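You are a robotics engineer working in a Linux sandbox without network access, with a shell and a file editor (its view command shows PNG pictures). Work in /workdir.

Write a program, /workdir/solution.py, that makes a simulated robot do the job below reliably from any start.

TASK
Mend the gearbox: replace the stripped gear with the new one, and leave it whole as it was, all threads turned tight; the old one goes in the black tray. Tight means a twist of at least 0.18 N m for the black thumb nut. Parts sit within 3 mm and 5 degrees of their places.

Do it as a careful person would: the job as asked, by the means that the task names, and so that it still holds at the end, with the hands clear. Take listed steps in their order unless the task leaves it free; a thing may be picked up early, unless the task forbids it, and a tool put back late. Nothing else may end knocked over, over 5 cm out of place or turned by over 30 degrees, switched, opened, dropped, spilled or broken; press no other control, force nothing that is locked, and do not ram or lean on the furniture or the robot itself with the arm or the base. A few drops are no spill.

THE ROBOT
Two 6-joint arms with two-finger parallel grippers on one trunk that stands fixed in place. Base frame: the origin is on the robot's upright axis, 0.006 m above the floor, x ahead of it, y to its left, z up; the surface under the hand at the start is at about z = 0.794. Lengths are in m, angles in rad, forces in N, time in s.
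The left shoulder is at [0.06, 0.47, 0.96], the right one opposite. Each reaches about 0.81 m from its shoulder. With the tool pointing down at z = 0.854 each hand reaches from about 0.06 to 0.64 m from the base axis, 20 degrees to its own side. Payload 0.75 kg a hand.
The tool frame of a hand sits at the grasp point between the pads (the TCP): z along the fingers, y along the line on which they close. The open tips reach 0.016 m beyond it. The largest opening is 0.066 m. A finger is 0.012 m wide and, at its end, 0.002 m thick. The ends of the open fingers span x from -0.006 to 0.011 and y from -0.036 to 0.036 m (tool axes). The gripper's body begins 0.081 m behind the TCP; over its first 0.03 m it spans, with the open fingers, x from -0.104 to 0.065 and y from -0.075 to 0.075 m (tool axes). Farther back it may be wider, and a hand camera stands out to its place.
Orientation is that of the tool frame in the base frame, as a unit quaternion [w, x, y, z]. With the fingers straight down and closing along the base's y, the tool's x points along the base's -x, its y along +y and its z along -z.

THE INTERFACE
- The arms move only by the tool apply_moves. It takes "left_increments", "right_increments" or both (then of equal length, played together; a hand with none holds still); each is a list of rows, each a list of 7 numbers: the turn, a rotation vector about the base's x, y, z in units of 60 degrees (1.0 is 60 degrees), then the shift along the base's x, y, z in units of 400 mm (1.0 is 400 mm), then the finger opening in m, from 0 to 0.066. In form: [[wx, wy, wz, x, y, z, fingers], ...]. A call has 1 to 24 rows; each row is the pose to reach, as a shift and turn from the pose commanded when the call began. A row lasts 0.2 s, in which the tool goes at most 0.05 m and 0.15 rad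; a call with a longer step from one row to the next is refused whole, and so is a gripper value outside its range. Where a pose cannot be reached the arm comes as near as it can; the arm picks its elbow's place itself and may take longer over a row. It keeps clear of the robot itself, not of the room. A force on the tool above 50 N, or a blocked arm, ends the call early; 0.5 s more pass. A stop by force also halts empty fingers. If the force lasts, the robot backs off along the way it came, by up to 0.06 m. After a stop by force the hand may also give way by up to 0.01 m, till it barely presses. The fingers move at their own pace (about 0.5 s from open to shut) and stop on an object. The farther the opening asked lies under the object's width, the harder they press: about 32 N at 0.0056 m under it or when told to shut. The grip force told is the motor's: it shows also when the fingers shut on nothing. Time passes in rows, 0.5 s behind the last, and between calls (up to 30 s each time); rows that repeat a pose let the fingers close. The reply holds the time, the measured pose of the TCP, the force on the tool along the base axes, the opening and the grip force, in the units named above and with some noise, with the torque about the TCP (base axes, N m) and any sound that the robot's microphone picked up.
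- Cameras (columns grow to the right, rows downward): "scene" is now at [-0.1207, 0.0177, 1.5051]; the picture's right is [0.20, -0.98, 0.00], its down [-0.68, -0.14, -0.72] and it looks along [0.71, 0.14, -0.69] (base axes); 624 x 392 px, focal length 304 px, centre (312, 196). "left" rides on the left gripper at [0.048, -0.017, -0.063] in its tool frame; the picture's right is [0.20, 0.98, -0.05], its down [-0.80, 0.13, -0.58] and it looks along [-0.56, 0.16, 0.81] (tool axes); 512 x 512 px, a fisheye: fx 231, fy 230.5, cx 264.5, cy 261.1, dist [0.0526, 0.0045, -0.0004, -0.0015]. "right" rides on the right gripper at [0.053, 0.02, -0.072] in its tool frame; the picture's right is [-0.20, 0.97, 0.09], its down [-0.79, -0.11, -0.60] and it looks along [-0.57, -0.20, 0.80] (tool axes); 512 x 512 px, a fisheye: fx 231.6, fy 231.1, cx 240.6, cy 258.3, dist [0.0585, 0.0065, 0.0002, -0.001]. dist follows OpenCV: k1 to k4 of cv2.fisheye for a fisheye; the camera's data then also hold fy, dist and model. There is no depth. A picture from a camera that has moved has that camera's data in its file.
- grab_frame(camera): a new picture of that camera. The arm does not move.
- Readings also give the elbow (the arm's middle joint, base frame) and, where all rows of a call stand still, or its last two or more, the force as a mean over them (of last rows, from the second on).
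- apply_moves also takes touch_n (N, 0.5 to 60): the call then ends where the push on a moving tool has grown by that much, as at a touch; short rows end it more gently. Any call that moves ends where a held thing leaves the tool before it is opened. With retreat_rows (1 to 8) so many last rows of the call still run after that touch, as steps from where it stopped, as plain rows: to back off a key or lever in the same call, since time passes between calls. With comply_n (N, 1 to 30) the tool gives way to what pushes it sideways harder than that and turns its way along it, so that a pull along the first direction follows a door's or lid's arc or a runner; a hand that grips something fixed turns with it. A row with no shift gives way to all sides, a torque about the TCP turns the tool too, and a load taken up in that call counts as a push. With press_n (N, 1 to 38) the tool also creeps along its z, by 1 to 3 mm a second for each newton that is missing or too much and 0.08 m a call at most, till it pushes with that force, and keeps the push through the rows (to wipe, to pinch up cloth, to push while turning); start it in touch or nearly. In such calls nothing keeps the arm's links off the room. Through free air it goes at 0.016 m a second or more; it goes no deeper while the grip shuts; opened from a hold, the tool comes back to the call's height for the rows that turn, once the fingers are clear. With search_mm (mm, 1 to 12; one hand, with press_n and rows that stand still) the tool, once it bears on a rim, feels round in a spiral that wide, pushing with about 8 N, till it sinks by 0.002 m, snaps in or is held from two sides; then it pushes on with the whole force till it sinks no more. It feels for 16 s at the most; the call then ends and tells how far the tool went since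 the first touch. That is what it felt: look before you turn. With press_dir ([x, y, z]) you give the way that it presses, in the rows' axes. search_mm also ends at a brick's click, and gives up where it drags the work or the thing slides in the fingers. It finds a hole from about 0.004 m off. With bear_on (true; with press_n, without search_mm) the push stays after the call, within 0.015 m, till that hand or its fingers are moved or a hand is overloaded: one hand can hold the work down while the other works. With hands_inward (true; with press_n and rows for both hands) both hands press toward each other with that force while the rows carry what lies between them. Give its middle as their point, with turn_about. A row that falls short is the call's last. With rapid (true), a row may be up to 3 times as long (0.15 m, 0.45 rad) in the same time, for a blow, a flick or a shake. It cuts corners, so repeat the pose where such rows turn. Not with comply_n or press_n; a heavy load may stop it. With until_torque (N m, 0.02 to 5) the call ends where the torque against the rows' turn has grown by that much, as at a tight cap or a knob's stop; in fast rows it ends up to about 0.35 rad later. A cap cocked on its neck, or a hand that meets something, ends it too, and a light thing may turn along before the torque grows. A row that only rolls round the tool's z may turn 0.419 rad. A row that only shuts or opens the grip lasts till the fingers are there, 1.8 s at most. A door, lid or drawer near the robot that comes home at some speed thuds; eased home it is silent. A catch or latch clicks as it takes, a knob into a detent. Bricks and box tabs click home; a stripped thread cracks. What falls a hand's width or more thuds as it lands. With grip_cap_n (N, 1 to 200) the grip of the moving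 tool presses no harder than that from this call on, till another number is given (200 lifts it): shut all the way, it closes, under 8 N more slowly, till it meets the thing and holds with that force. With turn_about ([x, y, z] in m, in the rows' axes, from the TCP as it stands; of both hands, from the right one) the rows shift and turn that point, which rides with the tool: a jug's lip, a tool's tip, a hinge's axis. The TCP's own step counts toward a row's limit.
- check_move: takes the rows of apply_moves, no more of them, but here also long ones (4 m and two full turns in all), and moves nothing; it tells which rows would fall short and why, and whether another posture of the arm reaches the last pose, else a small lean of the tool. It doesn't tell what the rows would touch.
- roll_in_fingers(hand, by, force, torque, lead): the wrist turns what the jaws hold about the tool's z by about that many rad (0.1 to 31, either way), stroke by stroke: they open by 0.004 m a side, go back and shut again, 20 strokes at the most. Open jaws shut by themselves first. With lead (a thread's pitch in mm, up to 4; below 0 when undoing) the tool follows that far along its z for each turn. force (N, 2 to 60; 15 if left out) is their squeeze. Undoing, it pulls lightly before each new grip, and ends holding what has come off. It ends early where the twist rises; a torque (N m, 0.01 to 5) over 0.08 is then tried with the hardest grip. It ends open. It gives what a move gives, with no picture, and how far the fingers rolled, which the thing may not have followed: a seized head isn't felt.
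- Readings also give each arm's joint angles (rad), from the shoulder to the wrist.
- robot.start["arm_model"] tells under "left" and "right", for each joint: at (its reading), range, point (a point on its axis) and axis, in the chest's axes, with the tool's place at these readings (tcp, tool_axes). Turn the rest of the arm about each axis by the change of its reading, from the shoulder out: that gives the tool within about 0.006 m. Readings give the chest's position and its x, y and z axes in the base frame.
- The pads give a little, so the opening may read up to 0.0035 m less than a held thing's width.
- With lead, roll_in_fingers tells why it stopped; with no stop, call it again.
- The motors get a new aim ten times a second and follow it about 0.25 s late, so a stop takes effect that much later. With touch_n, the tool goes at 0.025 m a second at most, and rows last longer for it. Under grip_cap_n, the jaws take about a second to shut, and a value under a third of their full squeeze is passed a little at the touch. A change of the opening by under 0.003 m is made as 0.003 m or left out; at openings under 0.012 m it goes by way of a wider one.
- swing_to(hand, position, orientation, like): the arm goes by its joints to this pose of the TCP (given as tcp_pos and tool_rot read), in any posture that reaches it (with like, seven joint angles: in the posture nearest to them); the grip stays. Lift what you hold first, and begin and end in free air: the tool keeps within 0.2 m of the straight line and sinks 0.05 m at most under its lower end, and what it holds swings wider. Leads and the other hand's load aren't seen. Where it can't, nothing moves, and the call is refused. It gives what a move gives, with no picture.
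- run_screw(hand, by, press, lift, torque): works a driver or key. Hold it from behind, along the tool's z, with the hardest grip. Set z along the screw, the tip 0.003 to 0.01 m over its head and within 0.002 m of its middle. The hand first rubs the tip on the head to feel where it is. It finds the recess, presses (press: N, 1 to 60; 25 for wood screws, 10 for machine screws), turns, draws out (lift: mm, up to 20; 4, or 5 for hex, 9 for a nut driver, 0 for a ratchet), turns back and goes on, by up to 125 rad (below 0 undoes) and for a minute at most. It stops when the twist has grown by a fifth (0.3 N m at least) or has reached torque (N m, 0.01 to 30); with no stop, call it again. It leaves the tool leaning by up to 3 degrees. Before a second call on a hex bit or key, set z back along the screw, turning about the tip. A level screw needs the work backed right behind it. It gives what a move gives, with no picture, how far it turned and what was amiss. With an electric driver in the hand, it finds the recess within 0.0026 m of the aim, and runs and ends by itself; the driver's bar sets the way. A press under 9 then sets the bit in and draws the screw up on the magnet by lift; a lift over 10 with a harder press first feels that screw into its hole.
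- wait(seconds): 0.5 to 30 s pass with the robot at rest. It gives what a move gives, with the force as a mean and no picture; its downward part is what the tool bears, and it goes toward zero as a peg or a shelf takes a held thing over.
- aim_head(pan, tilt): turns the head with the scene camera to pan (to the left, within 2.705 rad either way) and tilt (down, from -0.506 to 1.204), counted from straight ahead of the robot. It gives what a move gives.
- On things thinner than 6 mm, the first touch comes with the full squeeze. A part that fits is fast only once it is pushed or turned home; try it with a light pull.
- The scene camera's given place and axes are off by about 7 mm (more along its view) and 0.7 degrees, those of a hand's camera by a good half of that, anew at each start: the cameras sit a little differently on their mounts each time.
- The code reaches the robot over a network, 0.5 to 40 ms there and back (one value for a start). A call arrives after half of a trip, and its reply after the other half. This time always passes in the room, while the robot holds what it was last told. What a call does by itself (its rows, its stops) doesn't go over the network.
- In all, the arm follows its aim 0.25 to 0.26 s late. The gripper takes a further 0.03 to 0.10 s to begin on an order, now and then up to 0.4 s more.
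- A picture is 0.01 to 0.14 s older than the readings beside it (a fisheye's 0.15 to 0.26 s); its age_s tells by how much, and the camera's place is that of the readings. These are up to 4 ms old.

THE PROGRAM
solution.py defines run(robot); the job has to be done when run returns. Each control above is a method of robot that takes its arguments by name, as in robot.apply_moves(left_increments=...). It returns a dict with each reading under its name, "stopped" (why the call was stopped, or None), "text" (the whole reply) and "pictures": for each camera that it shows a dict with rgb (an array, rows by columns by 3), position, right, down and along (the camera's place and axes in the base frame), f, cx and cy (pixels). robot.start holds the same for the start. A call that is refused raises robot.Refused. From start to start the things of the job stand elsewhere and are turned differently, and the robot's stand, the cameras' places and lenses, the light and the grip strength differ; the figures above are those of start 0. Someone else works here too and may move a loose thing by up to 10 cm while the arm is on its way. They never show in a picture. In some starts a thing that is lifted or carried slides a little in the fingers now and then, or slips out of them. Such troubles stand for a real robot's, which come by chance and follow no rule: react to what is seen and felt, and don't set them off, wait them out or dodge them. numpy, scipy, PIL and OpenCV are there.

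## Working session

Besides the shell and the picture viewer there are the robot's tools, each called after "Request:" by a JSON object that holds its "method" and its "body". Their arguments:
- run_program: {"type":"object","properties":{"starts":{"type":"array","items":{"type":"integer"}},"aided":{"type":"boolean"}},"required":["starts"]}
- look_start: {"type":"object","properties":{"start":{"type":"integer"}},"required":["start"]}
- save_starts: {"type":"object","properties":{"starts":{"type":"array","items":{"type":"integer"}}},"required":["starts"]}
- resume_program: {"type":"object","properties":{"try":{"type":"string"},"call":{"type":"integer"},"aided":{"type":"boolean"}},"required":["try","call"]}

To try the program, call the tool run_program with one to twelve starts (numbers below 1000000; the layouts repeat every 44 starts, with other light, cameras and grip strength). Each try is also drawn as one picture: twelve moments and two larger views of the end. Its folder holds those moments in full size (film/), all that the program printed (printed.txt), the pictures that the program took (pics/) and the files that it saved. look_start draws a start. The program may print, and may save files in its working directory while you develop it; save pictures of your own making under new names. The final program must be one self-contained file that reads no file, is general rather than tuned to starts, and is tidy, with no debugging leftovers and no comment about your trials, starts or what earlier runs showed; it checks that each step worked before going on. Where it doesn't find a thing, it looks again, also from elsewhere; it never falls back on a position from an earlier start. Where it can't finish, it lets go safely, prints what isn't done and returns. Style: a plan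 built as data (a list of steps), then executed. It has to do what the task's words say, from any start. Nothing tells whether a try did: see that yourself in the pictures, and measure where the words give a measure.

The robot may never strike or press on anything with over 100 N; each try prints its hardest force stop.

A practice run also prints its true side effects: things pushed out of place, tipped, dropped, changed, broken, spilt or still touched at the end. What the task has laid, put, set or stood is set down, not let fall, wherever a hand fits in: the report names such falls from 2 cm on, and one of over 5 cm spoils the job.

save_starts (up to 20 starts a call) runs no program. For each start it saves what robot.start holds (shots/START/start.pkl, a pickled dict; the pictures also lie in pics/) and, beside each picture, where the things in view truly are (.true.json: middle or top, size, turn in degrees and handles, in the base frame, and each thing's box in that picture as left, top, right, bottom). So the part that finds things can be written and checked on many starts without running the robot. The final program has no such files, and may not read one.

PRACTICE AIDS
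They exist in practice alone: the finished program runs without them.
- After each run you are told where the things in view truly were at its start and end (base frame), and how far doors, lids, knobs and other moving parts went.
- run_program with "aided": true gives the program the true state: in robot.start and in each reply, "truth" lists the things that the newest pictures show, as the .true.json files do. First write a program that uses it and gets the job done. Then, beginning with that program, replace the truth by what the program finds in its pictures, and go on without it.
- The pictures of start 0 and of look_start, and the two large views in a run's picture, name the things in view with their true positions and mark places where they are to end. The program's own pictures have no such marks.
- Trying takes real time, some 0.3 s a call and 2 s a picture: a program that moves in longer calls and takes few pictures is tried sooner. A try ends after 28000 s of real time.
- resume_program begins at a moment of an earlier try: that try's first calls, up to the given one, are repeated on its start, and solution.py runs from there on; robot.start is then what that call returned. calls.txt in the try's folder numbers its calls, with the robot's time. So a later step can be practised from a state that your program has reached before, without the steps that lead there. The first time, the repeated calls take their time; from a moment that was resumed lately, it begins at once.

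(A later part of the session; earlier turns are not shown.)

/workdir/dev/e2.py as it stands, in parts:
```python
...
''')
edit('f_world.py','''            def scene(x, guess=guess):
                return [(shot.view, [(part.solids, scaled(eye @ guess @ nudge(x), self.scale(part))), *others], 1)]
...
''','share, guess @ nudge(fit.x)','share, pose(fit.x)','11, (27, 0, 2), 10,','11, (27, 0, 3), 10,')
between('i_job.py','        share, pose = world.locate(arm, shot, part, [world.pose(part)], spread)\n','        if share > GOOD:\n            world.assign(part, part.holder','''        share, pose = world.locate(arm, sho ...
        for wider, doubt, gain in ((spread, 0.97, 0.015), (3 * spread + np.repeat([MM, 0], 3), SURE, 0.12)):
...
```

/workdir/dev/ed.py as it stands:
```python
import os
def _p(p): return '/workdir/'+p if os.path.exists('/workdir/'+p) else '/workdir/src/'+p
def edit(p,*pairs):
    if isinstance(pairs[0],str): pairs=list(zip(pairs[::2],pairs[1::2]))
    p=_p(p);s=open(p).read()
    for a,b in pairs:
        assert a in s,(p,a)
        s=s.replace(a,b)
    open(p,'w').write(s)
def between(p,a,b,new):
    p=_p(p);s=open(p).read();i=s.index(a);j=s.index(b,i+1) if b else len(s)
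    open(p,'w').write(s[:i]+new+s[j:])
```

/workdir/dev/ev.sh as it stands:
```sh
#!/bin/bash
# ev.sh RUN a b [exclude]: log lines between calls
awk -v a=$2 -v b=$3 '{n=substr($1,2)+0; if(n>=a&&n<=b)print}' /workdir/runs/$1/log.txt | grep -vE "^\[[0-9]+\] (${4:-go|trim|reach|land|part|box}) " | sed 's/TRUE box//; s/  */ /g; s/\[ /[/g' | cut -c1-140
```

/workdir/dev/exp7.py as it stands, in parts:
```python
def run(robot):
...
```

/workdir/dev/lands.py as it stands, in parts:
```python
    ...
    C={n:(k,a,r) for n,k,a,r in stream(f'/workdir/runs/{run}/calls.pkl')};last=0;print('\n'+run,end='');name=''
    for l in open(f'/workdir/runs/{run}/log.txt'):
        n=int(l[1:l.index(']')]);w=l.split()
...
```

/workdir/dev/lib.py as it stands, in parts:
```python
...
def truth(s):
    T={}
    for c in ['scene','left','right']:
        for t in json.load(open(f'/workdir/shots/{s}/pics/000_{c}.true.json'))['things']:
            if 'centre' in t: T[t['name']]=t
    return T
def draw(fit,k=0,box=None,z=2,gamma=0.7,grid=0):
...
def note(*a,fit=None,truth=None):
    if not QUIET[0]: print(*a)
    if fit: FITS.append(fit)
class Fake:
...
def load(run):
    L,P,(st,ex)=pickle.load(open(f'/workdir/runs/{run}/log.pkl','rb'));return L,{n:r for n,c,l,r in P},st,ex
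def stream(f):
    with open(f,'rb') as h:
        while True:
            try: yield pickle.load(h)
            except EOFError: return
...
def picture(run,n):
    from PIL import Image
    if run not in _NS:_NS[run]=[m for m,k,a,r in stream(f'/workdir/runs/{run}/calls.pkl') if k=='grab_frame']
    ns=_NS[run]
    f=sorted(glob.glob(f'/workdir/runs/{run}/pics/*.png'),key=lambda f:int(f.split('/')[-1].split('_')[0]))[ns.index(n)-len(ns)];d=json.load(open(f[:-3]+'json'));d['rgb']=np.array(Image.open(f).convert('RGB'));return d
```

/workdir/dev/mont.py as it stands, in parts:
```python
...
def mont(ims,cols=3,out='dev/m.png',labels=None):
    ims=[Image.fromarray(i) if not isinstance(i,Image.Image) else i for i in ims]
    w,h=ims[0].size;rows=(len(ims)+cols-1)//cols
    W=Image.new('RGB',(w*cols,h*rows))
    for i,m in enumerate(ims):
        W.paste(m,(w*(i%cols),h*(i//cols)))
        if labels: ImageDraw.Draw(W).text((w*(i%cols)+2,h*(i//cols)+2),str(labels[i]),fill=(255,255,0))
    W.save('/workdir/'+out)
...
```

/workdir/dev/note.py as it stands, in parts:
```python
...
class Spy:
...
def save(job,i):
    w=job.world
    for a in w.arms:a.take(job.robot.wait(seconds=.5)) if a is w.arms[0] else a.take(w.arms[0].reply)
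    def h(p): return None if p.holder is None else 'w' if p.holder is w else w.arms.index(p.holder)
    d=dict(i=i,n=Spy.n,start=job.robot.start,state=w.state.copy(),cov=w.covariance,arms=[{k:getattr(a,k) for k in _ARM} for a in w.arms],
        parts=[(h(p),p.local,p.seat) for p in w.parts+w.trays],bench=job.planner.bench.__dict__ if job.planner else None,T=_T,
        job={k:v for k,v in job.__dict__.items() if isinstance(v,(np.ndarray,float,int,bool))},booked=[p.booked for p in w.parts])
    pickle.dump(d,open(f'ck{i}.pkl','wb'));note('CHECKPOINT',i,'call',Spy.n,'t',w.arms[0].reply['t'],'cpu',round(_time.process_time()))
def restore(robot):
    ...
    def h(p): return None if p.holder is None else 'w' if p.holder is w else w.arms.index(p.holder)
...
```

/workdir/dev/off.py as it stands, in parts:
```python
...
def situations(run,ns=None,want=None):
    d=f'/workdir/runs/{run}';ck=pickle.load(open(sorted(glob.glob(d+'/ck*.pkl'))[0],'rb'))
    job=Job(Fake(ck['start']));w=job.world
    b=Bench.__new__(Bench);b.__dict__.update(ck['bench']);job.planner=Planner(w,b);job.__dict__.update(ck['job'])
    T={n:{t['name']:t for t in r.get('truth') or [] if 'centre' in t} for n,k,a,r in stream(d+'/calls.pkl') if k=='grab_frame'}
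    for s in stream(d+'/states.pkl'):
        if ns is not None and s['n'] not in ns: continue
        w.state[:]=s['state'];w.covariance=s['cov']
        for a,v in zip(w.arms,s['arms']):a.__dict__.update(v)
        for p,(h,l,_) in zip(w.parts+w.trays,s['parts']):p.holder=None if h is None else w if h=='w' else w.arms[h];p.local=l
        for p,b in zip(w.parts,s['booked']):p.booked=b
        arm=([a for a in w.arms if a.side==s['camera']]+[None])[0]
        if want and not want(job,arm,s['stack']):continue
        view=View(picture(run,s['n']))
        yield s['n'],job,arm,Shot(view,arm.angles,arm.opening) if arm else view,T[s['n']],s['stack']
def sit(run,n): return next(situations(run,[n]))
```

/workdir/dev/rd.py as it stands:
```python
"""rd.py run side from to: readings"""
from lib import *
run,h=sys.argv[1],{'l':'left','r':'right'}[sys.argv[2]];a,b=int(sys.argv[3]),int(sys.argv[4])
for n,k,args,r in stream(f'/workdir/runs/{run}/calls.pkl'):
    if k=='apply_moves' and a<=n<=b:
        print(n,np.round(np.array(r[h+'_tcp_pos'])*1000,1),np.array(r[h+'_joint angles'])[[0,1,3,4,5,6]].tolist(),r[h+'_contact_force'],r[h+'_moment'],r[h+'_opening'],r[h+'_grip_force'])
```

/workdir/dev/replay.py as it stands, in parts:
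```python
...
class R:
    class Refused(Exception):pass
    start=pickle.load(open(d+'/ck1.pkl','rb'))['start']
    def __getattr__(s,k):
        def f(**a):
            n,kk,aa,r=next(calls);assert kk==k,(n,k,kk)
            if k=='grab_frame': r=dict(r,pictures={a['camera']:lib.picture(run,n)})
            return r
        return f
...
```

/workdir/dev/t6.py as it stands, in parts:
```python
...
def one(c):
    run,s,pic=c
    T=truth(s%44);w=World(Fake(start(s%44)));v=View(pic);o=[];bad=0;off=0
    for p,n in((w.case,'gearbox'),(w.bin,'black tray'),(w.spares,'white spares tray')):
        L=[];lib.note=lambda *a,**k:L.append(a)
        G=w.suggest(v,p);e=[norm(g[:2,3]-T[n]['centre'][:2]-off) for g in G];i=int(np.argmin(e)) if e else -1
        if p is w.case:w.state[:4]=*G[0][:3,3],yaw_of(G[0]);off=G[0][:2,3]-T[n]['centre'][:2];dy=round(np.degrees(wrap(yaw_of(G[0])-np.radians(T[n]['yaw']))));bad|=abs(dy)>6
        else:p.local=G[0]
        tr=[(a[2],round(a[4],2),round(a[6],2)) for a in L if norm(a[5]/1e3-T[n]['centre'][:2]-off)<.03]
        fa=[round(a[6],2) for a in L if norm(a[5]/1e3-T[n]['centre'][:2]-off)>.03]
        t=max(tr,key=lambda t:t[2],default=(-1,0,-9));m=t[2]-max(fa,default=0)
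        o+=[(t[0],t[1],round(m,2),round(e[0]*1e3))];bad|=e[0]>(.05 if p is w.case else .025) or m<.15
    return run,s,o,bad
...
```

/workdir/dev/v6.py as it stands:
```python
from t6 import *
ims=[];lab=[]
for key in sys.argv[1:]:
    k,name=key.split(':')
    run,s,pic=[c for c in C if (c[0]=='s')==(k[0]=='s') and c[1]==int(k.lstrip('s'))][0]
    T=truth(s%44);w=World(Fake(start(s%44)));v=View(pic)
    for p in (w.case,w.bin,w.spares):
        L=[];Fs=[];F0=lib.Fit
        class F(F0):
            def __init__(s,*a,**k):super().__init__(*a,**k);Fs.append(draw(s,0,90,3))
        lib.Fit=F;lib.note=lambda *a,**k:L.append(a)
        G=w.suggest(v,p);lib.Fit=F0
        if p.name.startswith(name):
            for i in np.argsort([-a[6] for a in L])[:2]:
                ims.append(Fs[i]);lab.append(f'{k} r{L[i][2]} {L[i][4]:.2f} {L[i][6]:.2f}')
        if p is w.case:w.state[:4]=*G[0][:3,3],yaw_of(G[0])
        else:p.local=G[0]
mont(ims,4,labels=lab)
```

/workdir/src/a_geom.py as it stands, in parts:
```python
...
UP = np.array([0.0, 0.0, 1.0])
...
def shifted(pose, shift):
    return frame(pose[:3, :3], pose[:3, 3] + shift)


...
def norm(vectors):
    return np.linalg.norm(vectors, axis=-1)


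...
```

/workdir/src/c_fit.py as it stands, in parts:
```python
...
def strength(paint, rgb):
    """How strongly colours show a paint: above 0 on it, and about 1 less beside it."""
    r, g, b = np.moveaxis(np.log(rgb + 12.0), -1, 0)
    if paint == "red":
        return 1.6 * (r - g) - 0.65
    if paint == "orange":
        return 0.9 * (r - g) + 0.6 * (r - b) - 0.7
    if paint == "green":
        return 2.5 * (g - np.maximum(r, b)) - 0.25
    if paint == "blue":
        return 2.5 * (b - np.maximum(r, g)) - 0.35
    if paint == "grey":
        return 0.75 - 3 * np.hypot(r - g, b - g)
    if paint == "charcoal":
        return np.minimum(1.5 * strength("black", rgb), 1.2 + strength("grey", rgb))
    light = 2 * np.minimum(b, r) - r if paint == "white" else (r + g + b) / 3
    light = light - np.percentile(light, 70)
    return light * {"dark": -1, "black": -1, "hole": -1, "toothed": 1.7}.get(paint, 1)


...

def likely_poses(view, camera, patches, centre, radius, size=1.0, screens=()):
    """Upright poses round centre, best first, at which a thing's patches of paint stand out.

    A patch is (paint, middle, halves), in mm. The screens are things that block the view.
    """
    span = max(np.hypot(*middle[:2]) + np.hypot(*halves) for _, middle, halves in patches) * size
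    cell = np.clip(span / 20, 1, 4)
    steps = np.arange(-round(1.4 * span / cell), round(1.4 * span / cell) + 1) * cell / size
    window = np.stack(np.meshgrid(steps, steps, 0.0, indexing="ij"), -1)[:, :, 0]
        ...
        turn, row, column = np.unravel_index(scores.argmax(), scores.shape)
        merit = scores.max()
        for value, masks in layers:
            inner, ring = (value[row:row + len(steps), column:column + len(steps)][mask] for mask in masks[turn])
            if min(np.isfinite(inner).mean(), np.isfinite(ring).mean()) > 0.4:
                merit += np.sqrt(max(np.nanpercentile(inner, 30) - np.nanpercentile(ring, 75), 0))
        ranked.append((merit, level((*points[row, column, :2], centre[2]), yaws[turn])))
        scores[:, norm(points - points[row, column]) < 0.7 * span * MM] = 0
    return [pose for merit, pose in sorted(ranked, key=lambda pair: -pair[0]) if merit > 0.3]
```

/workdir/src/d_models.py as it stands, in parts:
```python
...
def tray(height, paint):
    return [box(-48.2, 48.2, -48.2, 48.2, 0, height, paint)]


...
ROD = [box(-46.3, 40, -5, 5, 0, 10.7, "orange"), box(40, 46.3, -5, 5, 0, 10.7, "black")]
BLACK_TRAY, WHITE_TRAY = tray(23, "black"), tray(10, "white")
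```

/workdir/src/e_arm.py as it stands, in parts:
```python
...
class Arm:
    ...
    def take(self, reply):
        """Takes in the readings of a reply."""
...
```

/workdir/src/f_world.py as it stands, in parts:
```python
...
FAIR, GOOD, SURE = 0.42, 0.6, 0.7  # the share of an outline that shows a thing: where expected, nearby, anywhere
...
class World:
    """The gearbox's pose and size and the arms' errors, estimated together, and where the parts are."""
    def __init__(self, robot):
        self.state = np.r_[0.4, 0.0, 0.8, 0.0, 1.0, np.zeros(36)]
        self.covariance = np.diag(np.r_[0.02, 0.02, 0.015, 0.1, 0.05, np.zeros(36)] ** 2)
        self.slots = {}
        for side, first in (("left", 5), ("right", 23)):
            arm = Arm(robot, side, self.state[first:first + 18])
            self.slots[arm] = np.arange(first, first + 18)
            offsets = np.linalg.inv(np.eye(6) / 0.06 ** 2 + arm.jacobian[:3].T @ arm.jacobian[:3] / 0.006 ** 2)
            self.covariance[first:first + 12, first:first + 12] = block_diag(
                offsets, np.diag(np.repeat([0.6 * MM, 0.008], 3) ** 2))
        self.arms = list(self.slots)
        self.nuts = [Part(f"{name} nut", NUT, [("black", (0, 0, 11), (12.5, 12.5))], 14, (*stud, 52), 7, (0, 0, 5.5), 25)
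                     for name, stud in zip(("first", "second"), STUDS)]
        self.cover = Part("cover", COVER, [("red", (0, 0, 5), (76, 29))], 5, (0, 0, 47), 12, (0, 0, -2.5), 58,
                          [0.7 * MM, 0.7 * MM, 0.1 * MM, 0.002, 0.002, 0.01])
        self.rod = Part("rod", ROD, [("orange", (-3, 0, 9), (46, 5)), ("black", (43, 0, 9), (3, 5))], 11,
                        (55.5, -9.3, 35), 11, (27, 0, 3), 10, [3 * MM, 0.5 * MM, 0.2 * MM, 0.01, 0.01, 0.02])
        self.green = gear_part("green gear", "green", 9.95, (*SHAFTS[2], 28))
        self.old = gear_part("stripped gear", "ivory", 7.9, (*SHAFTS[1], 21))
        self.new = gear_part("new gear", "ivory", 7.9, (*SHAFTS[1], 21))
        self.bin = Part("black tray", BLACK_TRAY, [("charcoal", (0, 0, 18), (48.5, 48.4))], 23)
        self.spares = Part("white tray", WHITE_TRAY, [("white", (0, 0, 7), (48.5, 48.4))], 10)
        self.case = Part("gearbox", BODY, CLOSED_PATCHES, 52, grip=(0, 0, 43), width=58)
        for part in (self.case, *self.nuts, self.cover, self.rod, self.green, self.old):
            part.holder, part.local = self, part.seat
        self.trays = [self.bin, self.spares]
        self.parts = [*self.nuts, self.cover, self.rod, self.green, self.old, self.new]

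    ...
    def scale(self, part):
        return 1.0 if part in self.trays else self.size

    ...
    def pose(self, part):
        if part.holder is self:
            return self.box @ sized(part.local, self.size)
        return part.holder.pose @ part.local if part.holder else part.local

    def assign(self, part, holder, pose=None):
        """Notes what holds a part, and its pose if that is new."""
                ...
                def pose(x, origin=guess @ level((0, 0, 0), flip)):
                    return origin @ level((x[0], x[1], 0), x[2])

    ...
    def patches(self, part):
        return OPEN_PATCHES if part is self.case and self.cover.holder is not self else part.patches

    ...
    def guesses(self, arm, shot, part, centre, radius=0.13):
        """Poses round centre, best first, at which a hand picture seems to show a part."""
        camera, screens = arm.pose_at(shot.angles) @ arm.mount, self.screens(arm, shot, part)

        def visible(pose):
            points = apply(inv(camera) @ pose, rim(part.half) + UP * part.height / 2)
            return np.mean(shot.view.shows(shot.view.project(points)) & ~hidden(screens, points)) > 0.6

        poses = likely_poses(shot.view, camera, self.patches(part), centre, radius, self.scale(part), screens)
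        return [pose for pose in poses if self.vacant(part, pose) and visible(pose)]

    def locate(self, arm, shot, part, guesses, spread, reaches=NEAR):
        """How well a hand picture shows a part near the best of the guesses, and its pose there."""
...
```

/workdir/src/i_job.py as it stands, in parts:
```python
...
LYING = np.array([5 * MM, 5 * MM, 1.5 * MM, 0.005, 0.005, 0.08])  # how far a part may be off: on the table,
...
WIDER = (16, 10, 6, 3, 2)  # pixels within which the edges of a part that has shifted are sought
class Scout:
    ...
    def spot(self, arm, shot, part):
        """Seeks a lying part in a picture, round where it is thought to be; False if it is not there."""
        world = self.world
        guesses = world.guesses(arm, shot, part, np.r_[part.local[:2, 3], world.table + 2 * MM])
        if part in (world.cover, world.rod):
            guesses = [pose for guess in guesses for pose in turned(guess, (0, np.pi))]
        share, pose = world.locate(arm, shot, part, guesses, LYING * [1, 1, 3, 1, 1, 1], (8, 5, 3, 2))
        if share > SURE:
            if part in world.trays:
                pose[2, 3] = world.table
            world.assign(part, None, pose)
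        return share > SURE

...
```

```bash
cd /workdir/dev && export OMP_NUM_THREADS=1 && python3 - <<'EOF'
from ed import *
edit('c_fit.py','''    return [pose for merit, pose in sorted''','''    note("merits", np.array([100 * merit for merit, _ in ranked[:4]]))
    return [pose for merit, pose in sorted''')
EOF
cat > e_tray.py <<'EOF'
from off import *
from multiprocessing import Pool
def one(run):
    out=[]
    logs=[l for l in open(f'/workdir/runs/{run}/log.txt') if ' part black tray' in l or ' part white tray' in l]
    N={int(l[1:l.index(']')]):l.split()[2] for l in logs}
    for n,job,arm,shot,T,st in situations(run,list(N)[:9]):
        w=job.world;p=w.bin if N[n]=='black' else w.spares;L=[];lib.note=lambda *a,**k:L.append(a)
        ok=job.spot(arm,shot,p);t=truth(int(run.split('start')[1])%44)['black tray' if p is w.bin else 'white spares tray']
        P=[a for a in L if a[0]=='part'];b=max(P,key=lambda a:a[3],default=(0,0,0,0,np.zeros(6)))
        out.append(f"{n}{N[n][0]} {int(ok)} e{norm(p.local[:2,3]-t['centre'][:2])*1e3:.0f} m{L[0][1].max():.0f} n{b[2]} s{b[3]} z{b[4][2]:.0f}")
    return run[9:]+': '+' | '.join(out)
runs=[d.split('/')[-1] for d in sorted(glob.glob('/workdir/runs/02[23]_*'))]
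print('\n'.join(Pool(2).map(one,runs)))
EOF
python3 e_tray.py
```

```text
0: 42w 1 e6 m168 n114 s0.89 z1 | 50b 1 e7 m206 n115 s0.88 z-3 | 452b 1 e7 m177 n108 s0.81 z-2
22: 42w 1 e4 m184 n126 s0.9 z-5 | 54b 1 e6 m215 n108 s0.94 z0 | 418b 1 e4 m201 n111 s0.79 z0
35: 42b 0 e7 m200 n126 s0.59 z5 | 47w 1 e12 m210 n110 s0.88 z-5 | 411b 0 e15 m178 n101 s0.66 z2
4: 42b 1 e6 m189 n116 s0.92 z-5 | 47w 1 e6 m202 n110 s0.92 z0 | 419b 1 e3 m174 n93 s0.8 z0
6: 45b 1 e10 m182 n120 s0.86 z-2 | 50w 1 e4 m187 n92 s0.91 z-5 | 544b 0 e10 m141 n108 s0.52 z-0
7: 42b 1 e3 m202 n144 s0.75 z-3 | 47w 1 e3 m202 n118 s0.89 z4 | 442b 0 e4 m198 n103 s0.62 z2
133: 42b 0 e374 m87 n116 s0.38 z0 | 45b 0 e374 m52 n106 s0.38 z2 | 49b 0 e374 m54 n120 s0.47 z10 | 57b 0 e372 m92 n120 s0.28 z-1 | 62b 0 e473 m148 n79 s0.54 z-8 | 65w 1 e7 m175 n106 s0.88 z-4 | 499b 1 e558 m95 n120 s0.82 z8 | 554b 0 e449 m96 n111 s0.62 z-0
134: 44b 1 e2 m192 n126 s0.94 z3 | 48w 0 e605 m52 n92 s0.49 z2 | 54w 1 e546 m147 n80 s0.86 z-19 | 419b 1 e2 m178 n115 s0.81 z1
135: 42w 1 e2 m159 n110 s0.9 z-10 | 47b 0 e6 m201 n120 s0.68 z-9 | 421b 1 e1 m193 n95 s0.92 z-8
136: 42b 1 e1 m210 n120 s0.87 z2 | 47w 1 e8 m164 n108 s0.93 z-0 | 396b 1 e4 m188 n93 s0.78 z-1
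137: 41b 1 e3 m203 n112 s0.97 z-5 | 46w 1 e8 m167 n116 s0.93 z2 | 448b 1 e8 m205 n140 s0.91 z-6
138: 41b 1 e7 m198 n120 s0.92 z2 | 46w 1 e3 m184 n108 s0.93 z-2 | 379b 0 e7 m168 n104 s0.31 z1 | 382b 1 e4 m148 n86 s0.95 z-0 | 385b 1 e3 m176 n75 s0.92 z3 | 389b 0 e7 m141 n82 s0.21 z-4 | 441b 1 e8 m195 n117 s0.93 z-1
140: 42w 1 e4 m194 n110 s0.88 z-3 | 47b 1 e2 m197 n117 s0.93 z-1 | 359b 1 e3 m180 n103 s0.86 z-2
154: 42w 1 e2 m175 n110 s0.87 z-6 | 47b 1 e5 m208 n120 s0.84 z-1 | 413b 1 e6 m179 n95 s0.92 z-0
```

```bash
cd /workdir/dev && export OMP_NUM_THREADS=1 && python3 - <<'EOF'
from ed import *
edit('c_fit.py','size=1.0, screens=()):','size=1.0, screens=(), least=0.3):','if merit > 0.3]','if merit > least]')
edit('f_world.py','''        poses = likely_poses(shot.view, camera, self.patches(part), centre, radius, self.scale(part), screens)''',
'''        poses = likely_poses(shot.view, camera, self.patches(part), centre, radius, self.scale(part), screens,
                             1.2 if part in self.trays else 0.3)''')
edit('i_job.py','''        share, pose = world.locate(arm, shot, part, guesses, LYING * [1, 1, 3, 1, 1, 1], (8, 5, 3, 2))
        if share > SURE:
            if part in world.trays:
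                pose[2, 3] = world.table
            world.assign(part, None, pose)
        return share > SURE''','''        share, pose = world.locate(arm, shot, part, guesses, LYING * [1, 1, 3, 1, 1, 1],
                                   WIDER if part in world.trays else (8, 5, 3, 2))
        found = share > SURE and abs(pose[2, 3] - world.table) < 0.015
        if found:
            world.assign(part, None, shifted(pose, UP * (world.table - pose[2, 3]) * (part in world.trays)))
        return found''')
EOF
python3 e_tray.py | sed 's/ m[0-9]* n[0-9]*//g'
```

```text
0: 42w 1 e6 s0.89 z1 | 50b 1 e7 s0.9 z-3 | 452b 1 e7 s0.81 z-2
22: 42w 1 e4 s0.9 z-5 | 54b 1 e6 s0.94 z0 | 418b 1 e4 s0.78 z0
35: 42b 0 e7 s0.57 z1 | 47w 1 e12 s0.88 z-5 | 411b 0 e15 s0.67 z2
4: 42b 1 e6 s0.91 z-5 | 47w 1 e6 s0.92 z0 | 419b 1 e3 s0.8 z0
6: 45b 1 e10 s0.86 z-2 | 50w 1 e4 s0.91 z-5 | 544b 0 e10 s0.5 z0
7: 42b 1 e4 s0.83 z-3 | 47w 1 e3 s0.89 z4 | 442b 1 e1 s0.94 z-2
133: 42b 0 e374 s0 z0 | 45b 0 e374 s0 z0 | 49b 0 e374 s0 z0 | 57b 0 e372 s0 z0 | 62b 0 e473 s0.32 z-9 | 65w 1 e7 s0.88 z-4 | 499b 0 e461 s0 z0 | 554b 0 e449 s0 z0
134: 44b 1 e2 s0.94 z3 | 48w 0 e605 s0 z0 | 54w 0 e605 s0.86 z-19 | 419b 1 e3 s0.77 z-0
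135: 42w 1 e2 s0.9 z-10 | 47b 0 e6 s0.68 z-9 | 421b 1 e3 s0.93 z-13
136: 42b 1 e1 s0.87 z2 | 47w 1 e8 s0.93 z-0 | 396b 1 e4 s0.78 z-1
137: 41b 1 e3 s0.97 z-5 | 46w 1 e8 s0.93 z2 | 448b 1 e8 s0.91 z-6
138: 41b 1 e7 s0.92 z2 | 46w 1 e3 s0.93 z-2 | 379b 1 e5 s0.8 z-1 | 382b 1 e4 s0.95 z-0 | 385b 1 e3 s0.84 z2 | 389b 0 e7 s0.21 z-4 | 441b 1 e8 s0.93 z-1
140: 42w 1 e4 s0.88 z-3 | 47b 1 e2 s0.93 z-1 | 359b 1 e3 s0.85 z-2
154: 42w 1 e2 s0.87 z-6 | 47b 1 e5 s0.84 z-1 | 413b 1 e3 s0.83 z-2
```

```bash
cd /workdir/dev && export OMP_NUM_THREADS=1 && cat > v_tray.py <<'EOF'
from off import *
ims=[];lab=[]
for k in sys.argv[1:]:
    run,n,name=k.split(':');run=glob.glob(f'/workdir/runs/0[2-9]*_start{run}')[-1].split('/')[-1] if '_' not in run else run
    n,job,arm,shot,T,st=sit(run,int(n));w=job.world;p=[p for p in w.parts+w.trays if p.name.startswith(name)][0]
    L=[];lib.note=lambda *a,fit=None,**k:fit and L.append((fit.share,draw(fit,0,270,1.4,.6)))
    job.spot(arm,shot,p);s,im=max(L,key=lambda x:x[0]);ims.append(im);lab.append(f'{k} {s:.2f}')
mont(ims,4,labels=lab)
EOF
python3 v_tray.py 022_start35:42:black 022_start35:411:black 022_start6:544:black 135:47:black && echo ok
```

```text
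ok
```

View /workdir/dev/m.png

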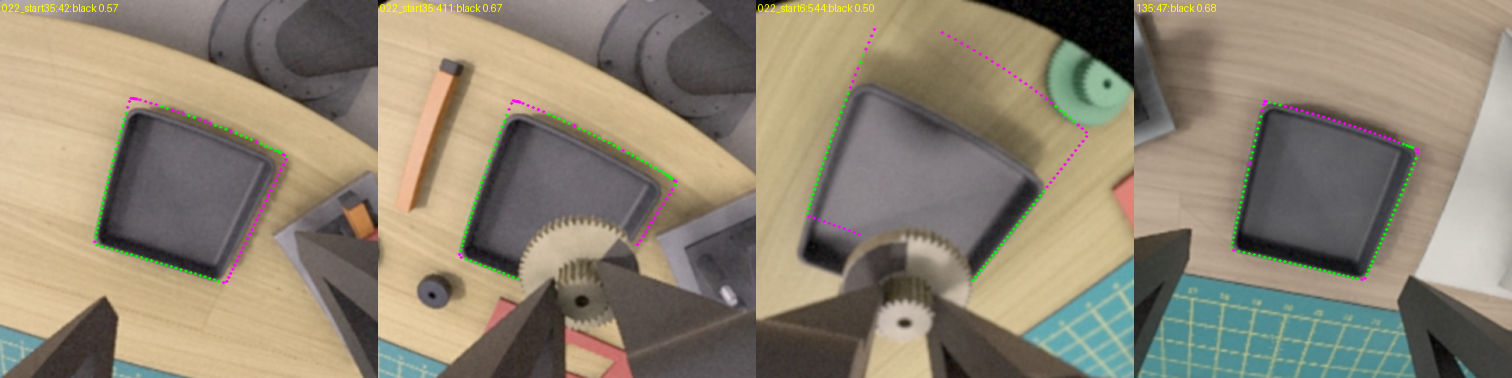

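```bash
cd /workdir/dev && export OMP_NUM_THREADS=1 && python3 - <<'EOF'
from ed import *
edit('c_fit.py','''    if paint == "charcoal":
        return np.minimum(1.5 * strength("black", rgb), 1.2 + strength("grey", rgb))
    light = 2 * np.minimum(b, r) - r if paint == "white" else (r + g + b) / 3
''','''    light = 2 * np.minimum(b, r) - r if paint == "white" else (r + g + b) / 3
    if paint == "charcoal":
        light = light + 1.5 * np.ptp([r, g, b], axis=0)
''','''{"dark": -1, "black": -1, "hole": -1, "toothed": 1.7}.get(paint, 1)''','''{"white": 1, "ivory": 1, "toothed": 1.7}.get(paint, -1)''')
edit('d_models.py','tray(23, "black")','tray(23, "charcoal")')
EOF
python3 e_tray.py | sed 's/ n[0-9]*//g; s/[0-9]*w [^|]*| //g'; python3 t6.py
```

```text
0: 50b 1 e7 m213 s0.88 z-2 | 452b 1 e7 m191 s0.81 z-2
22: 54b 1 e6 m217 s0.94 z0 | 418b 1 e7 m207 s0.95 z1
35: 42b 1 e8 m212 s0.86 z-6 | 411b 1 e6 m186 s0.8 z-6
4: 42b 1 e2 m205 s0.92 z2 | 419b 1 e5 m178 s0.89 z5
6: 45b 1 e11 m209 s0.92 z-1 | 544b 0 e10 m185 s0.5 z0
7: 42b 1 e1 m206 s0.89 z1 | 442b 1 e3 m202 s0.9 z2
133: 42b 0 e374 m70 s0 z0 | 45b 0 e374 m56 s0 z0 | 49b 0 e374 m68 s0 z0 | 57b 0 e372 m73 s0 z0 | 62b 0 e473 m160 s0.33 z-3 | 499b 0 e461 m77 s0 z0 | 554b 0 e449 m99 s0 z0
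134: 44b 1 e2 m198 s0.94 z3 | 419b 1 e2 m192 s0.85 z4
135: 47b 1 e2 m209 s0.81 z-9 | 421b 1 e1 m195 s0.92 z-7
136: 42b 1 e1 m201 s0.89 z2 | 396b 1 e5 m180 s0.95 z2
137: 41b 1 e4 m201 s0.97 z-5 | 448b 1 e6 m198 s0.96 z-3
138: 41b 1 e7 m209 s0.91 z2 | 379b 1 e3 m195 s0.95 z1 | 382b 1 e4 m185 s0.95 z-0 | 385b 1 e3 m184 s0.92 z3 | 389b 1 e6 m149 s0.93 z-0 | 441b 1 e8 m208 s0.89 z1
140: 47b 1 e2 m204 s0.92 z-1 | 359b 1 e5 m193 s0.94 z1
154: 47b 1 e5 m214 s0.84 z-1 | 413b 1 e6 m194 s0.92 z-0multiprocessing.pool.RemoteTraceback: 
"""
Traceback (most recent call last):
  File "/workdir/dev/t6.py", line 14, in one
    tr=[(a[2],round(a[4],2),round(a[6],2)) for a in L if norm(a[5]/1e3-T[n]['centre'][:2]-off)<.03]
                                                              ~^^^
IndexError: tuple index out of range
"""

The above exception was the direct cause of the following exception:

Traceback (most recent call last):
  File "/workdir/dev/t6.py", line 20, in <module>
    R=Pool(2).map(one,C)
IndexError: tuple index out of range
```

```bash
cd /workdir/dev && export OMP_NUM_THREADS=1 && sed -i "s/lib.note=lambda \*a,\*\*k:L.append(a)/lib.note=lambda *a,**k:a[0]=='suggest' and L.append(a)/" t6.py v6.py && python3 t6.py; ./ev.sh 023_start135 935 975 'go|trim|part|box' | head -60
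```

```text
022_start6 6 [[0.0, 0.61, 0.5, 2.0], [0.0, 1.0, 0.59, 3.0], [0.0, 0.77, 0.5, 6.0]]
s 1 [[0.0, 0.66, 0.55, 23.0], [0.0, 1.0, 0.53, 4.0], [0.0, 0.88, 0.63, 6.0]]
s 2 [[0.0, 0.71, 0.57, 11.0], [0.0, 1.0, 0.75, 1.0], [0.0, 0.62, 0.1, 3.0]]
rank0 [0.98 1.   1.  ] max [1. 0. 0.] share p5 [0.66 0.89 0.7 ] margin p5 [0.49 0.48 0.26] min [0.39 0.35 0.1 ]
[935] reach [-0.1 -1.1 5.4 -7. -5.4 -6.4] [2.5 -22. 6.8 4. -1.2 -4. ]
[936] blocked
[938] hold 0.0223 [0.2 -0. 26.7] [-0.9 40.8 0. ] True
[939] land -1.6 [-0.8 26. 17.7 0.5 -30.3 -6. ]
[940] land -0.1 [-0.8 29.9 18. 0.4 -29.8 -6. ]
[941] land -4.4 [-1.2 35.4 18.4 0.3 -24.5 -6. ]
[943] land -0.19 [0.1 26.1 15.6 0.7 -10.8 -4. ]
[944] land -5.41 [0.2 32.9 16.8 0.8 -9.3 -2. ]
[944] down 0 -6.69 [1.6 -1.2 6.8 -22.7 -17.9 2.1]
[946] MISHAP the second nut has shifted in the fingers
[947] letgo second nut 0.0226 True [435.1 129.3 849.5]
[960] look True
[964] reach [0.4 0.8 -3.5 -9.3 -11.7 -8. ] [-2.5 -22. 9. 2.9 -4. -4. ]
[965] reach [0.8 -0.3 4.8 -4.5 -6.9 0.6] [-2.5 -22. 7.1 -0.9 -1.9 -3.1]
[966] reach [-0.1 -0.9 2.1 -5.4 1.9 5.1] [-2.5 -22. -6.2 1.5 4. 1.9]
[967] reach [-0.7 0.1 -0.6 1.1 1.9 -1.6] [-1.9 -21.9 -7.1 4. 4. 2.9]
```

```bash
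cd /workdir/dev && export OMP_NUM_THREADS=1 && cat lands.py; ./ev.sh 023_start135 905 936 'go|trim|part|box'; python3 rd.py 023_start135 l 915 945 | cut -d' ' -f1-4,11-
```

```text
from lib import *
for run in sys.argv[1:]:
    C={n:(k,a,r) for n,k,a,r in stream(f'/workdir/runs/{run}/calls.pkl')};last=0;print('\n'+run,end='');name=''
    for l in open(f'/workdir/runs/{run}/log.txt'):
        n=int(l[1:l.index(']')]);w=l.split()
        if w[1]=='part':name=w[2][:3]
        if w[1]=='land':
            k,a,r=C[n];h=[x for x in a if 'incr' in x][0].split('_')[0]
            if n!=last+1:print(f' | {n}{name}',end=' ')
            print(f"{-float(w[2]):.0f}/{r[h+'_contact_force'][2]:.0f}",end=' ');last=n
[905] reach [4.2 -2.5 3.8 -5.6 -11.3 -2.5] [2.5 19.9 -4.2 -3.8 -1.3 2.5]
[906] reach [1.9 -1.8 2.7 -5. -7.1 3.4] [2.5 -9.8 -9. -1.3 4. 2.8]
[907] reach [0.4 0.7 -1.8 0.5 5. 6. ] [-0.5 -15.3 -9. 4. 4. 4. ]
[909] look True
[910] reach [3.3 -0.4 2.3 -3.5 -4.4 5.4] [-2.5 22. -1.3 1.8 0.8 -3.3]
[911] reach [0.4 -0.7 1.8 -1.3 -3.2 -0.9] [-1.1 17.9 -9. 3.7 4. -1.2]
[912] reach [-1.5 0.9 -2.4 6.1 2.7 -1.2] [2.5 -18.4 -4.2 -2.8 0.7 4. ]
[913] reach [1.7 -1.7 1.4 -4. -2.4 -0.8] [2.5 22. 1.8 -0.5 -1.3 1.7]
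[914] reach [0.6 -0. 1.6 -2.6 -3.6 -0.5] [1.4 17.6 -8.9 4. 3.9 -4. ]
[915] reach [-0.9 1.1 -2.2 4.7 0.3 0.3] [-1.8 -19.1 -3.6 -1.6 -1.8 0.7]
[923] hold 0.0228 [0.2 -0.2 24. ] [2.6 6.6 -0. ] True
[926] hold 0.0228 [0.1 -0.2 24. ] [2.8 1.1 -0. ] True
[932] hold 0.0228 [-0.3 -0.1 25.5] [1.4 14.3 -0. ] True
[933] reach [1.8 -2.6 4.1 -18.7 -22.4 -0.9] [-0.7 7.3 9. -2.4 -4. -2.7]
[934] reach [0. -1. 5.4 -11.9 -7.6 1.3] [2.5 -22. 9. -0.1 -4. 0.6]
[935] reach [-0.1 -1.1 5.4 -7. -5.4 -6.4] [2.5 -22. 6.8 4. -1.2 -4. ]
[936] blocked
915 [389.6 312.7 834.5] [0.5, 0.3, -4.1] [-0.05, -0.16, -0.02] 0.0384 0.0
916 [390.1 313.  -1.415] [-1.3, -0.2, -1.8] [-0.04, -0.14, -0.02] 0.0384 0.0
917 [390.6 313.4 835. -1.417] [0.6, -0.9, -0.8] [-0.01, -0.14, -0.07] 0.0384 0.1
918 [390.3 314.1 835.1] [2.5, -1.0, -1.5] [-0.09, -0.11, 0.04] 0.0384 0.1
919 [387.8 314.8 835.1] [-1.0, 0.7, -0.9] [0.0, -0.13, -0.03] 0.0384 0.1
920 [388.6 313.2 834.9] [0.8, -0.2, -1.3] [0.01, -0.16, -0.03] 0.0384 0.0
921 [388.6 313.1 834.9] [0.3, 0.1, 0.6] [-0.09, -0.16, 0.03] 0.0229 22.8
924 [389.9 312.1 845.2] [0.1, -0.2, -2.6] [0.01, -0.16, 0.02] 0.0228 22.3
927 [390.9 311.4 928.2] [-0.4, -0.8, -3.9] [-0.07, -0.11, 0.03] 0.0228 23.0
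928 [438.3 127.2 920.7] [-0.9, 0.2, 0.3] [0.13, 0.09, 0.0] 0.0228 22.6
929 [435.7 129.2 910.9] [1.0, -0.8, 1.7] [0.16, 0.13, 0.01] 0.0228 22.5
930 [434.7 130.5 907. 2.897] [-5.2, 4.4, -1.0] [-0.01, -0.05, -0.02] 0.0228 23.0
933 [436.9 130.5 893. 2.889] [1.4, -0.7, 5.7] [0.07, 0.12, 0.01] 0.0228 22.6
934 [438.7 129.  2.89] [5.7, -4.9, 1.6] [0.09, 0.26, -0.01] 0.0223 21.3
935 [438.8 129.1 891.6] [7.3, -6.0, -2.2] [0.14, 0.15, -0.06] 0.0223 21.2
936 [437.4 130.1 892.7] [-5.6, 5.0, -1.8] [-0.12, -0.1, -0.01] 0.0223 21.1
939 [437.1 130.1 891.2] [-6.9, 5.8, 11.4] [-0.05, -0.03, 0.0] 0.0223 21.9
940 [437.2 130.  2.902] [-1.7, 1.8, 14.9] [0.15, 0.14, -0.03] 0.0223 21.4
941 [437.5 129.5 886.7] [-1.7, -0.1, 16.0] [0.15, 0.05, -0.04] 0.0225 22.2
942 [436.3 130.5 886.4] [-2.2, 2.7, 2.9] [-0.16, -0.15, 0.08] 0.0226 22.0
943 [436.4 130.4 886.2] [-3.5, 3.9, 12.4] [-0.08, -0.15, 0.01] 0.0226 22.1
944 [436.3 130.6 880.8] [-2.7, 3.3, 14.8] [0.0, -0.01, 0.0] 0.0229 22.9
```

```bash
cd /workdir/dev && export OMP_NUM_THREADS=1 && cat > tau.py <<'EOF'
from lib import *
for run in sys.argv[1:]:
    d=f'/workdir/runs/{run}';ck=pickle.load(open(d+'/ck1.pkl','rb'));w=World(Fake(ck['start']))
    C={n:(k,a,r) for n,k,a,r in stream(d+'/calls.pkl')};last=0;print('\n'+run,end='');name=''
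    for l in open(d+'/log.txt'):
        n=int(l[1:l.index(']')]);x=l.split()
        if x[1]=='part':name=x[2][:3]
        if x[1]=='land':
            k,a,r=C[n];h=[x for x in a if 'incr' in x][0].split('_')[0];arm=w.arms[h=='right'];arm.take(r)
            tau=arm.jacobian.T@np.r_[r[h+'_contact_force'],r[h+'_moment']]
            if n!=last+1:print(f' | {n}{name}{h[0]}',end=' ')
            print(f"{-float(x[2]):.0f}/{tau[1]/arm.jacobian[2,1]:.0f}",end=' ');last=n
EOF
python3 tau.py 023_start135 023_start138 023_start140; echo; python3 lands.py 023_start135
```

```text
023_start135 | 174firl 0/6 0/13  | 294secl 2/5 -0/8 0/13  | 326covl 0/14 0/20  | 354rodl 4/14 -0/13 0/12  | 387grel 0/15 1/21 0/10 0/17  | 425blal 3/5 0/7 0/12  | 462newr 0/9 -0/13  | 499newl 3/1 2/2  | 502newl 0/8 0/13  | 553grel 5/1 1/4 0/5 9/1  | 558grel -0/15 0/17  | 602rodl 5/1 3/1  | 605rodl 0/6 0/10 0/6 0/9  | 611rodl -0/3 -0/10  | 662covl 1/4 -0/6 0/11  | 682covl 3/0 3/1  | 685covl 0/16 -0/20  | 728firl 7/5 0/11 2/14  | 732firl 0/14 3/14 0/13 2/15 0/13 1/17 -0/17 -0/18  | 939secl 2/10 0/14 4/16  | 943secl 0/12 5/14 
023_start138 | 153firl 2/6 -0/8 0/13  | 245secl 0/7 0/12  | 281covl 0/17 0/20  | 309rodl 2/5 -0/8 2/11 -0/9 0/14  | 343grel 2/3 0/8 0/12  | 395blal 5/3 4/1 7/-0 1/4 0/4 0/11  | 445blar 0/6 0/12  | 495newl 4/1 5/1 3/3  | 499newl 0/14 -0/18  | 549grel 5/-1 1/3 0/4 10/-1  | 554grel -0/13 -0/14  | 601rodl 5/1 6/-2 4/1  | 605rodl 2/4 1/7 -0/5 2/10  | 661covl -0/4 0/12  | 699covl 1/9 -0/9 0/12  | 722covl 4/3 3/3  | 725covl 0/15 0/19  | 765firl 5/14  | 767firl 1/21 -0/21 0/23 
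023_start140 | 125firr 2/4 0/6 0/12  | 217secr 1/3 2/1 2/0 1/7 0/10 0/14  | 255covr 0/16 0/20  | 288rodr 2/7 2/8 0/7 0/15  | 323grer 0/12 0/13  | 363blar 1/12 0/11 0/12  | 411newl 4/2 7/2  | 414newl 0/15 -0/14  | 464grer 8/2  | 466grer 0/17 0/23  | 518rodr 5/0 5/-1 1/5  | 522rodr 0/16 0/20  | 553covr 3/2 0/9 0/14  | 581covr 6/1 6/1  | 584covr 0/15 -0/17  | 620firr 6/4 -0/9 0/14  | 835secr 5/1 2/3 0/7 0/13 

023_start135 | 174fir 0/7 0/14  | 294sec 2/6 -0/8 0/14  | 326cov 0/15 0/22  | 354rod 4/13 -0/13 0/13  | 387gre 0/15 1/20 0/11 0/18  | 425bla 3/6 0/8 0/14  | 462new 0/10 -0/14  | 499new 3/2 2/3  | 502new 0/9 0/14  | 553gre 5/2 1/5 0/5 9/1  | 558gre -0/16 0/18  | 602rod 5/1 3/2  | 605rod 0/7 0/11 0/7 0/11  | 611rod -0/4 -0/11  | 662cov 1/5 -0/7 0/13  | 682cov 3/1 3/1  | 685cov 0/17 -0/21  | 728fir 7/5 0/12 2/15  | 732fir 0/14 3/15 0/14 2/15 0/13 1/17 -0/17 -0/18  | 939sec 2/11 0/15 4/16  | 943sec 0/12 5/15 
```

```bash
cd /workdir/dev && export OMP_NUM_THREADS=1 && cat > tau2.py <<'EOF'
from lib import *
import re
for d in sorted(glob.glob('/workdir/runs/02[23]_*')):
    ck=pickle.load(open(d+'/ck1.pkl','rb'));w=World(Fake(ck['start']))
    C={n:(k,a,r) for n,k,a,r in stream(d+'/calls.pkl')};R={'left':[],'right':[]};G={'left':[],'right':[]};K=[]
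    def tau(n,h):
        r=C[n][2];arm=w.arms[h=='right'];arm.take(r);return -(arm.jacobian.T@np.r_[r[h+'_contact_force'],r[h+'_moment']])[1],arm.angles[1],arm.jacobian[2,1]
    last=None
    for l in open(d+'/log.txt'):
        n=int(l[1:l.index(']')]);x=l.split()
        if x[1] in('land','go'):
            h=[x for x in C[n][1] if 'incr' in x][0].split('_')[0];t,q,J=tau(n,h)
            if x[1]=='land':
                lag=float(l[l.rindex('[')+1:].split()[1]);R[h].append((n,-float(x[2]),t,lag,J))
            elif C[n-1][0]!='grab_frame':G[h].append((q-tau(n-1,h)[1],t))
    o=d[-12:]
    for h in R:
        A=np.array(R[h]).reshape(-1,5);g=np.array(G[h])
        if len(A)<10:continue
        st=[A[i,2] for i in range(len(A)-1) if A[i+1,0]==A[i,0]+1 and A[i,1]<1.2 and A[i+1,1]>5 and A[i+1,2]<2]
        k=[(A[i+1,2]-A[i,2])/(A[i+1,3]-A[i,3])*1e3 for i in range(len(A)-1) if A[i+1,0]==A[i,0]+1 and A[i+1,3]-A[i,3]>8]
        o+=f" {h[0]} down {np.percentile(g[g[:,0]>.012,1],[5,50,90]).round(1)} up {np.percentile(g[g[:,0]<-.012,1],[10,50,95]).round(1)} stall {np.round(st,1)} K {np.median(k):.0f} J {A[:,4].min():.2f} {A[:,4].max():.2f}"
    print(o)
EOF
python3 tau2.py
```

```text
s/022_start0 l down [-1.4  0.7  1.4] up [-1.8 -0.3  0.8] stall [0.7] K 156 J -0.58 -0.42 r down [-1.5  0.2  1.2] up [-2.  -0.9  1. ] stall [] K 281 J -0.61 -0.57
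/022_start22 l down [-1.7  1.   1.6] up [-2.1 -1.5  0.4] stall [] K 234 J -0.57 -0.38 r down [-1.3  0.6  1.4] up [-1.7 -1.3  0.5] stall [] K 154 J -0.58 -0.39
/022_start35 l down [-1.6  1.   1.6] up [-2.1 -1.6  0.8] stall [] K 151 J -0.57 -0.41 r down [-1.1  0.8  1.2] up [-1.6 -1.1  0.2] stall [] K 226 J -0.55 -0.32
s/022_start4 r down [-1.2  0.8  3.5] up [-1.7 -1.5  0.2] stall [] K 87 J -0.53 -0.34
s/022_start6 l down [-1.3  0.5  1.3] up [-1.8 -1.   0.8] stall [] K 201 J -0.61 -0.31
s/022_start7 l down [-1.9  1.   1.8] up [-2.  -0.1  1.1] stall [] K 184 J -0.62 -0.41
023_start133 l down [-1.1 -0.1  1.3] up [-1.7 -0.4  0.9] stall [1.  2.6] K 123 J -0.62 -0.46 r down [-1.3 -0.8  1.1] up [-2.  -0.7  0.8] stall [] K 225 J -0.59 -0.39
023_start134 r down [-1.1  0.2  2.5] up [-2.  -1.3  0.5] stall [] K 194 J -0.52 -0.30
023_start135 l down [-1.2  0.7  1.3] up [-1.6 -1.   0.5] stall [2.4] K 177 J -0.58 -0.36
023_start136 l down [-1.1  0.6  1.4] up [-1.7 -1.   0.7] stall [2.3] K 152 J -0.54 -0.32 r down [-1.2  1.   2.2] up [-1.8 -1.1  0.3] stall [] K 165 J -0.53 -0.40
023_start137 l down [-1.8  1.   1.6] up [-2.  -1.4  1.2] stall [2.2] K 160 J -0.64 -0.39
023_start138 l down [-1.3  0.7  1.2] up [-1.9 -1.2  0.3] stall [1.9] K 180 J -0.57 -0.30
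023_start140 r down [-1.1  0.8  1.4] up [-1.5 -1.   0.3] stall [] K 203 J -0.57 -0.26
023_start154 l down [-1.5  0.7  1.6] up [-1.9 -0.9  0.9] stall [] K 139 J -0.58 -0.38
```

```bash
cd /workdir/dev && export OMP_NUM_THREADS=1 && cat > tau3.py <<'EOF'
from lib import *
for run in sys.argv[1:]:
    d='/workdir/runs/'+run;ck=pickle.load(open(d+'/ck1.pkl','rb'));w=World(Fake(ck['start']))
    C={n:(k,a,r) for n,k,a,r in stream(d+'/calls.pkl')};S={s['n']:s['stack'] for s in stream(d+'/states.pkl')};print('\n'+run,end=' ')
    for l in open(d+'/log.txt'):
        n=int(l[1:l.index(']')]);x=l.split()
        if x[1]=='CHECKPOINT' and int(x[2]) in(2,3,13,14):print('\n  ',end='')
        if x[1]=='nut':
            h=C[n][1]['camera'];r=C[n-1][2];arm=w.arms[h=='right'];arm.take(r);t=-(arm.jacobian.T@np.r_[r[h+'_contact_force'],r[h+'_moment']])[1]
            print(f"{'T' if 'tug' in S[n] else 'c' if 'crack' in S[n] else ''}{float(x[2]):.1f}/{t:.1f}/{float(x[4]):.0f}",end=' ')
EOF
python3 tau3.py 023_start133 023_start137 023_start140 023_start154 | cut -c1-420
```

```text
023_start133 c1.0/2.4/8 2.3/-0.5/9 3.3/-0.1/10 4.0/0.3/9 T4.0/-1.0/9 5.1/-0.2/12 T5.2/-1.8/12 6.1/-0.1/12 T6.2/-2.0/12 7.0/0.2/12 T9.2/-1.6/14 T13.4/-0.6/18 
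  c0.9/3.3/8 1.8/-0.6/10 2.6/-0.8/10 3.5/0.1/11 T3.6/-2.0/11 4.5/0.6/10 T4.7/-0.1/10 5.5/0.1/12 T5.6/-1.2/12 10.6/-0.7/16 T12.8/-0.9/18 T12.9/0.2/18 12.0/-0.4/15 T15.0/-1.5/17 T14.9/-1.6/17 c6.3/3.9/11 12.9/-0.5/18 T19.3/-1.2/24 
  5.2/1.3/9 4.4/5.7/6 3.3/4.7/10 2.4/1.6/8 2.0/1.3/6 0.9/2.6/11 0.1/4.0/4 0.3/3.5/5 
  5.2/7.6/3 4.6/0.6/8 3.9/2.3/9 2.6/1.8/10 1.8/1.4/8 0.9/1.8/4 -0.1/2.6/5 -0.5/1.9/5 
  
023_start137 c0.1/3.9/6 2.2/-0.2/8 3.0/0.1/8 3.9/-0.0/8 T4.0/-1.3/8 4.8/-0.3/11 T4.9/-2.1/11 5.9/1.4/9 T6.0/-2.2/9 6.1/0.1/18 T8.1/-0.7/19 T10.9/-1.9/22 
  c0.8/6.7/7 2.1/0.1/8 3.1/-1.3/11 4.0/1.0/6 T4.0/-1.1/6 4.9/-0.3/10 T5.1/-5.2/10 6.1/-0.5/11 T6.4/-1.7/11 8.8/-0.7/14 T12.8/-1.3/18 T15.5/-2.2/21 
  4.8/3.5/7 2.8/1.5/8 2.8/1.3/10 1.8/1.8/7 0.9/0.9/6 -0.1/0.8/5 -0.5/1.8/7 0.3/1.8/7 
  4.0/2.4/0 3.4/0.3/10 1.9/0.9/5 1.6/0.9/6 0.7/1.6/7 -0.4/0.9/3 -0.3/3.4/5 -0.1/1.3/6 
  
023_start140 c1.1/3.4/4 0.8/-0.3/4 1.6/-0.9/7 2.3/-0.9/6 2.9/-1.9/9 5.6/-0.2/8 T11.5/-0.8/14 
  c-0.6/2.9/5 0.2/0.7/6 0.9/-0.4/6 2.2/0.5/5 2.6/0.0/10 3.2/-0.4/8 4.8/-0.6/11 T8.0/-1.2/14 T11.6/-1.4/18 
  3.9/3.9/5 3.1/2.3/8 2.5/2.0/5 1.3/1.5/9 0.7/1.3/6 -0.0/1.0/3 -0.9/5.5/7 -0.7/2.2/1 -0.7/2.4/3 
  3.7/1.6/10 2.9/2.4/8 2.1/1.8/7 1.4/2.1/8 0.2/4.1/4 -1.0/3.5/3 -0.7/2.6/4 -0.6/2.3/5 
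  
023_start154 c-0.4/4.1/4 c-0.4/3.3/4 0.3/1.3/4 1.1/-0.2/7 2.1/-0.3/8 2.8/0.2/8 3.6/-0.7/9 T3.7/-2.7/9 3.9/-0.3/8 T7.2/-1.2/12 T12.5/-0.8/17 
  c-0.6/6.3/3 0.1/-3.2/4 0.7/-0.8/5 1.2/-0.9/6 2.2/0.0/5 6.5/-1.4/18 T12.0/0.6/23 
  3.6/2.2/6 3.0/2.6/6 2.1/1.5/8 1.3/2.5/7 0.1/2.8/5 0.0/4.0/6 -0.1/3.8/3 
  3.1/2.0/6 2.0/0.1/6 1.3/0.3/6 0.3/4.1/3 -0.5/2.9/3 -0.0/4.5/3 -1.1/7.0/4 
  
```

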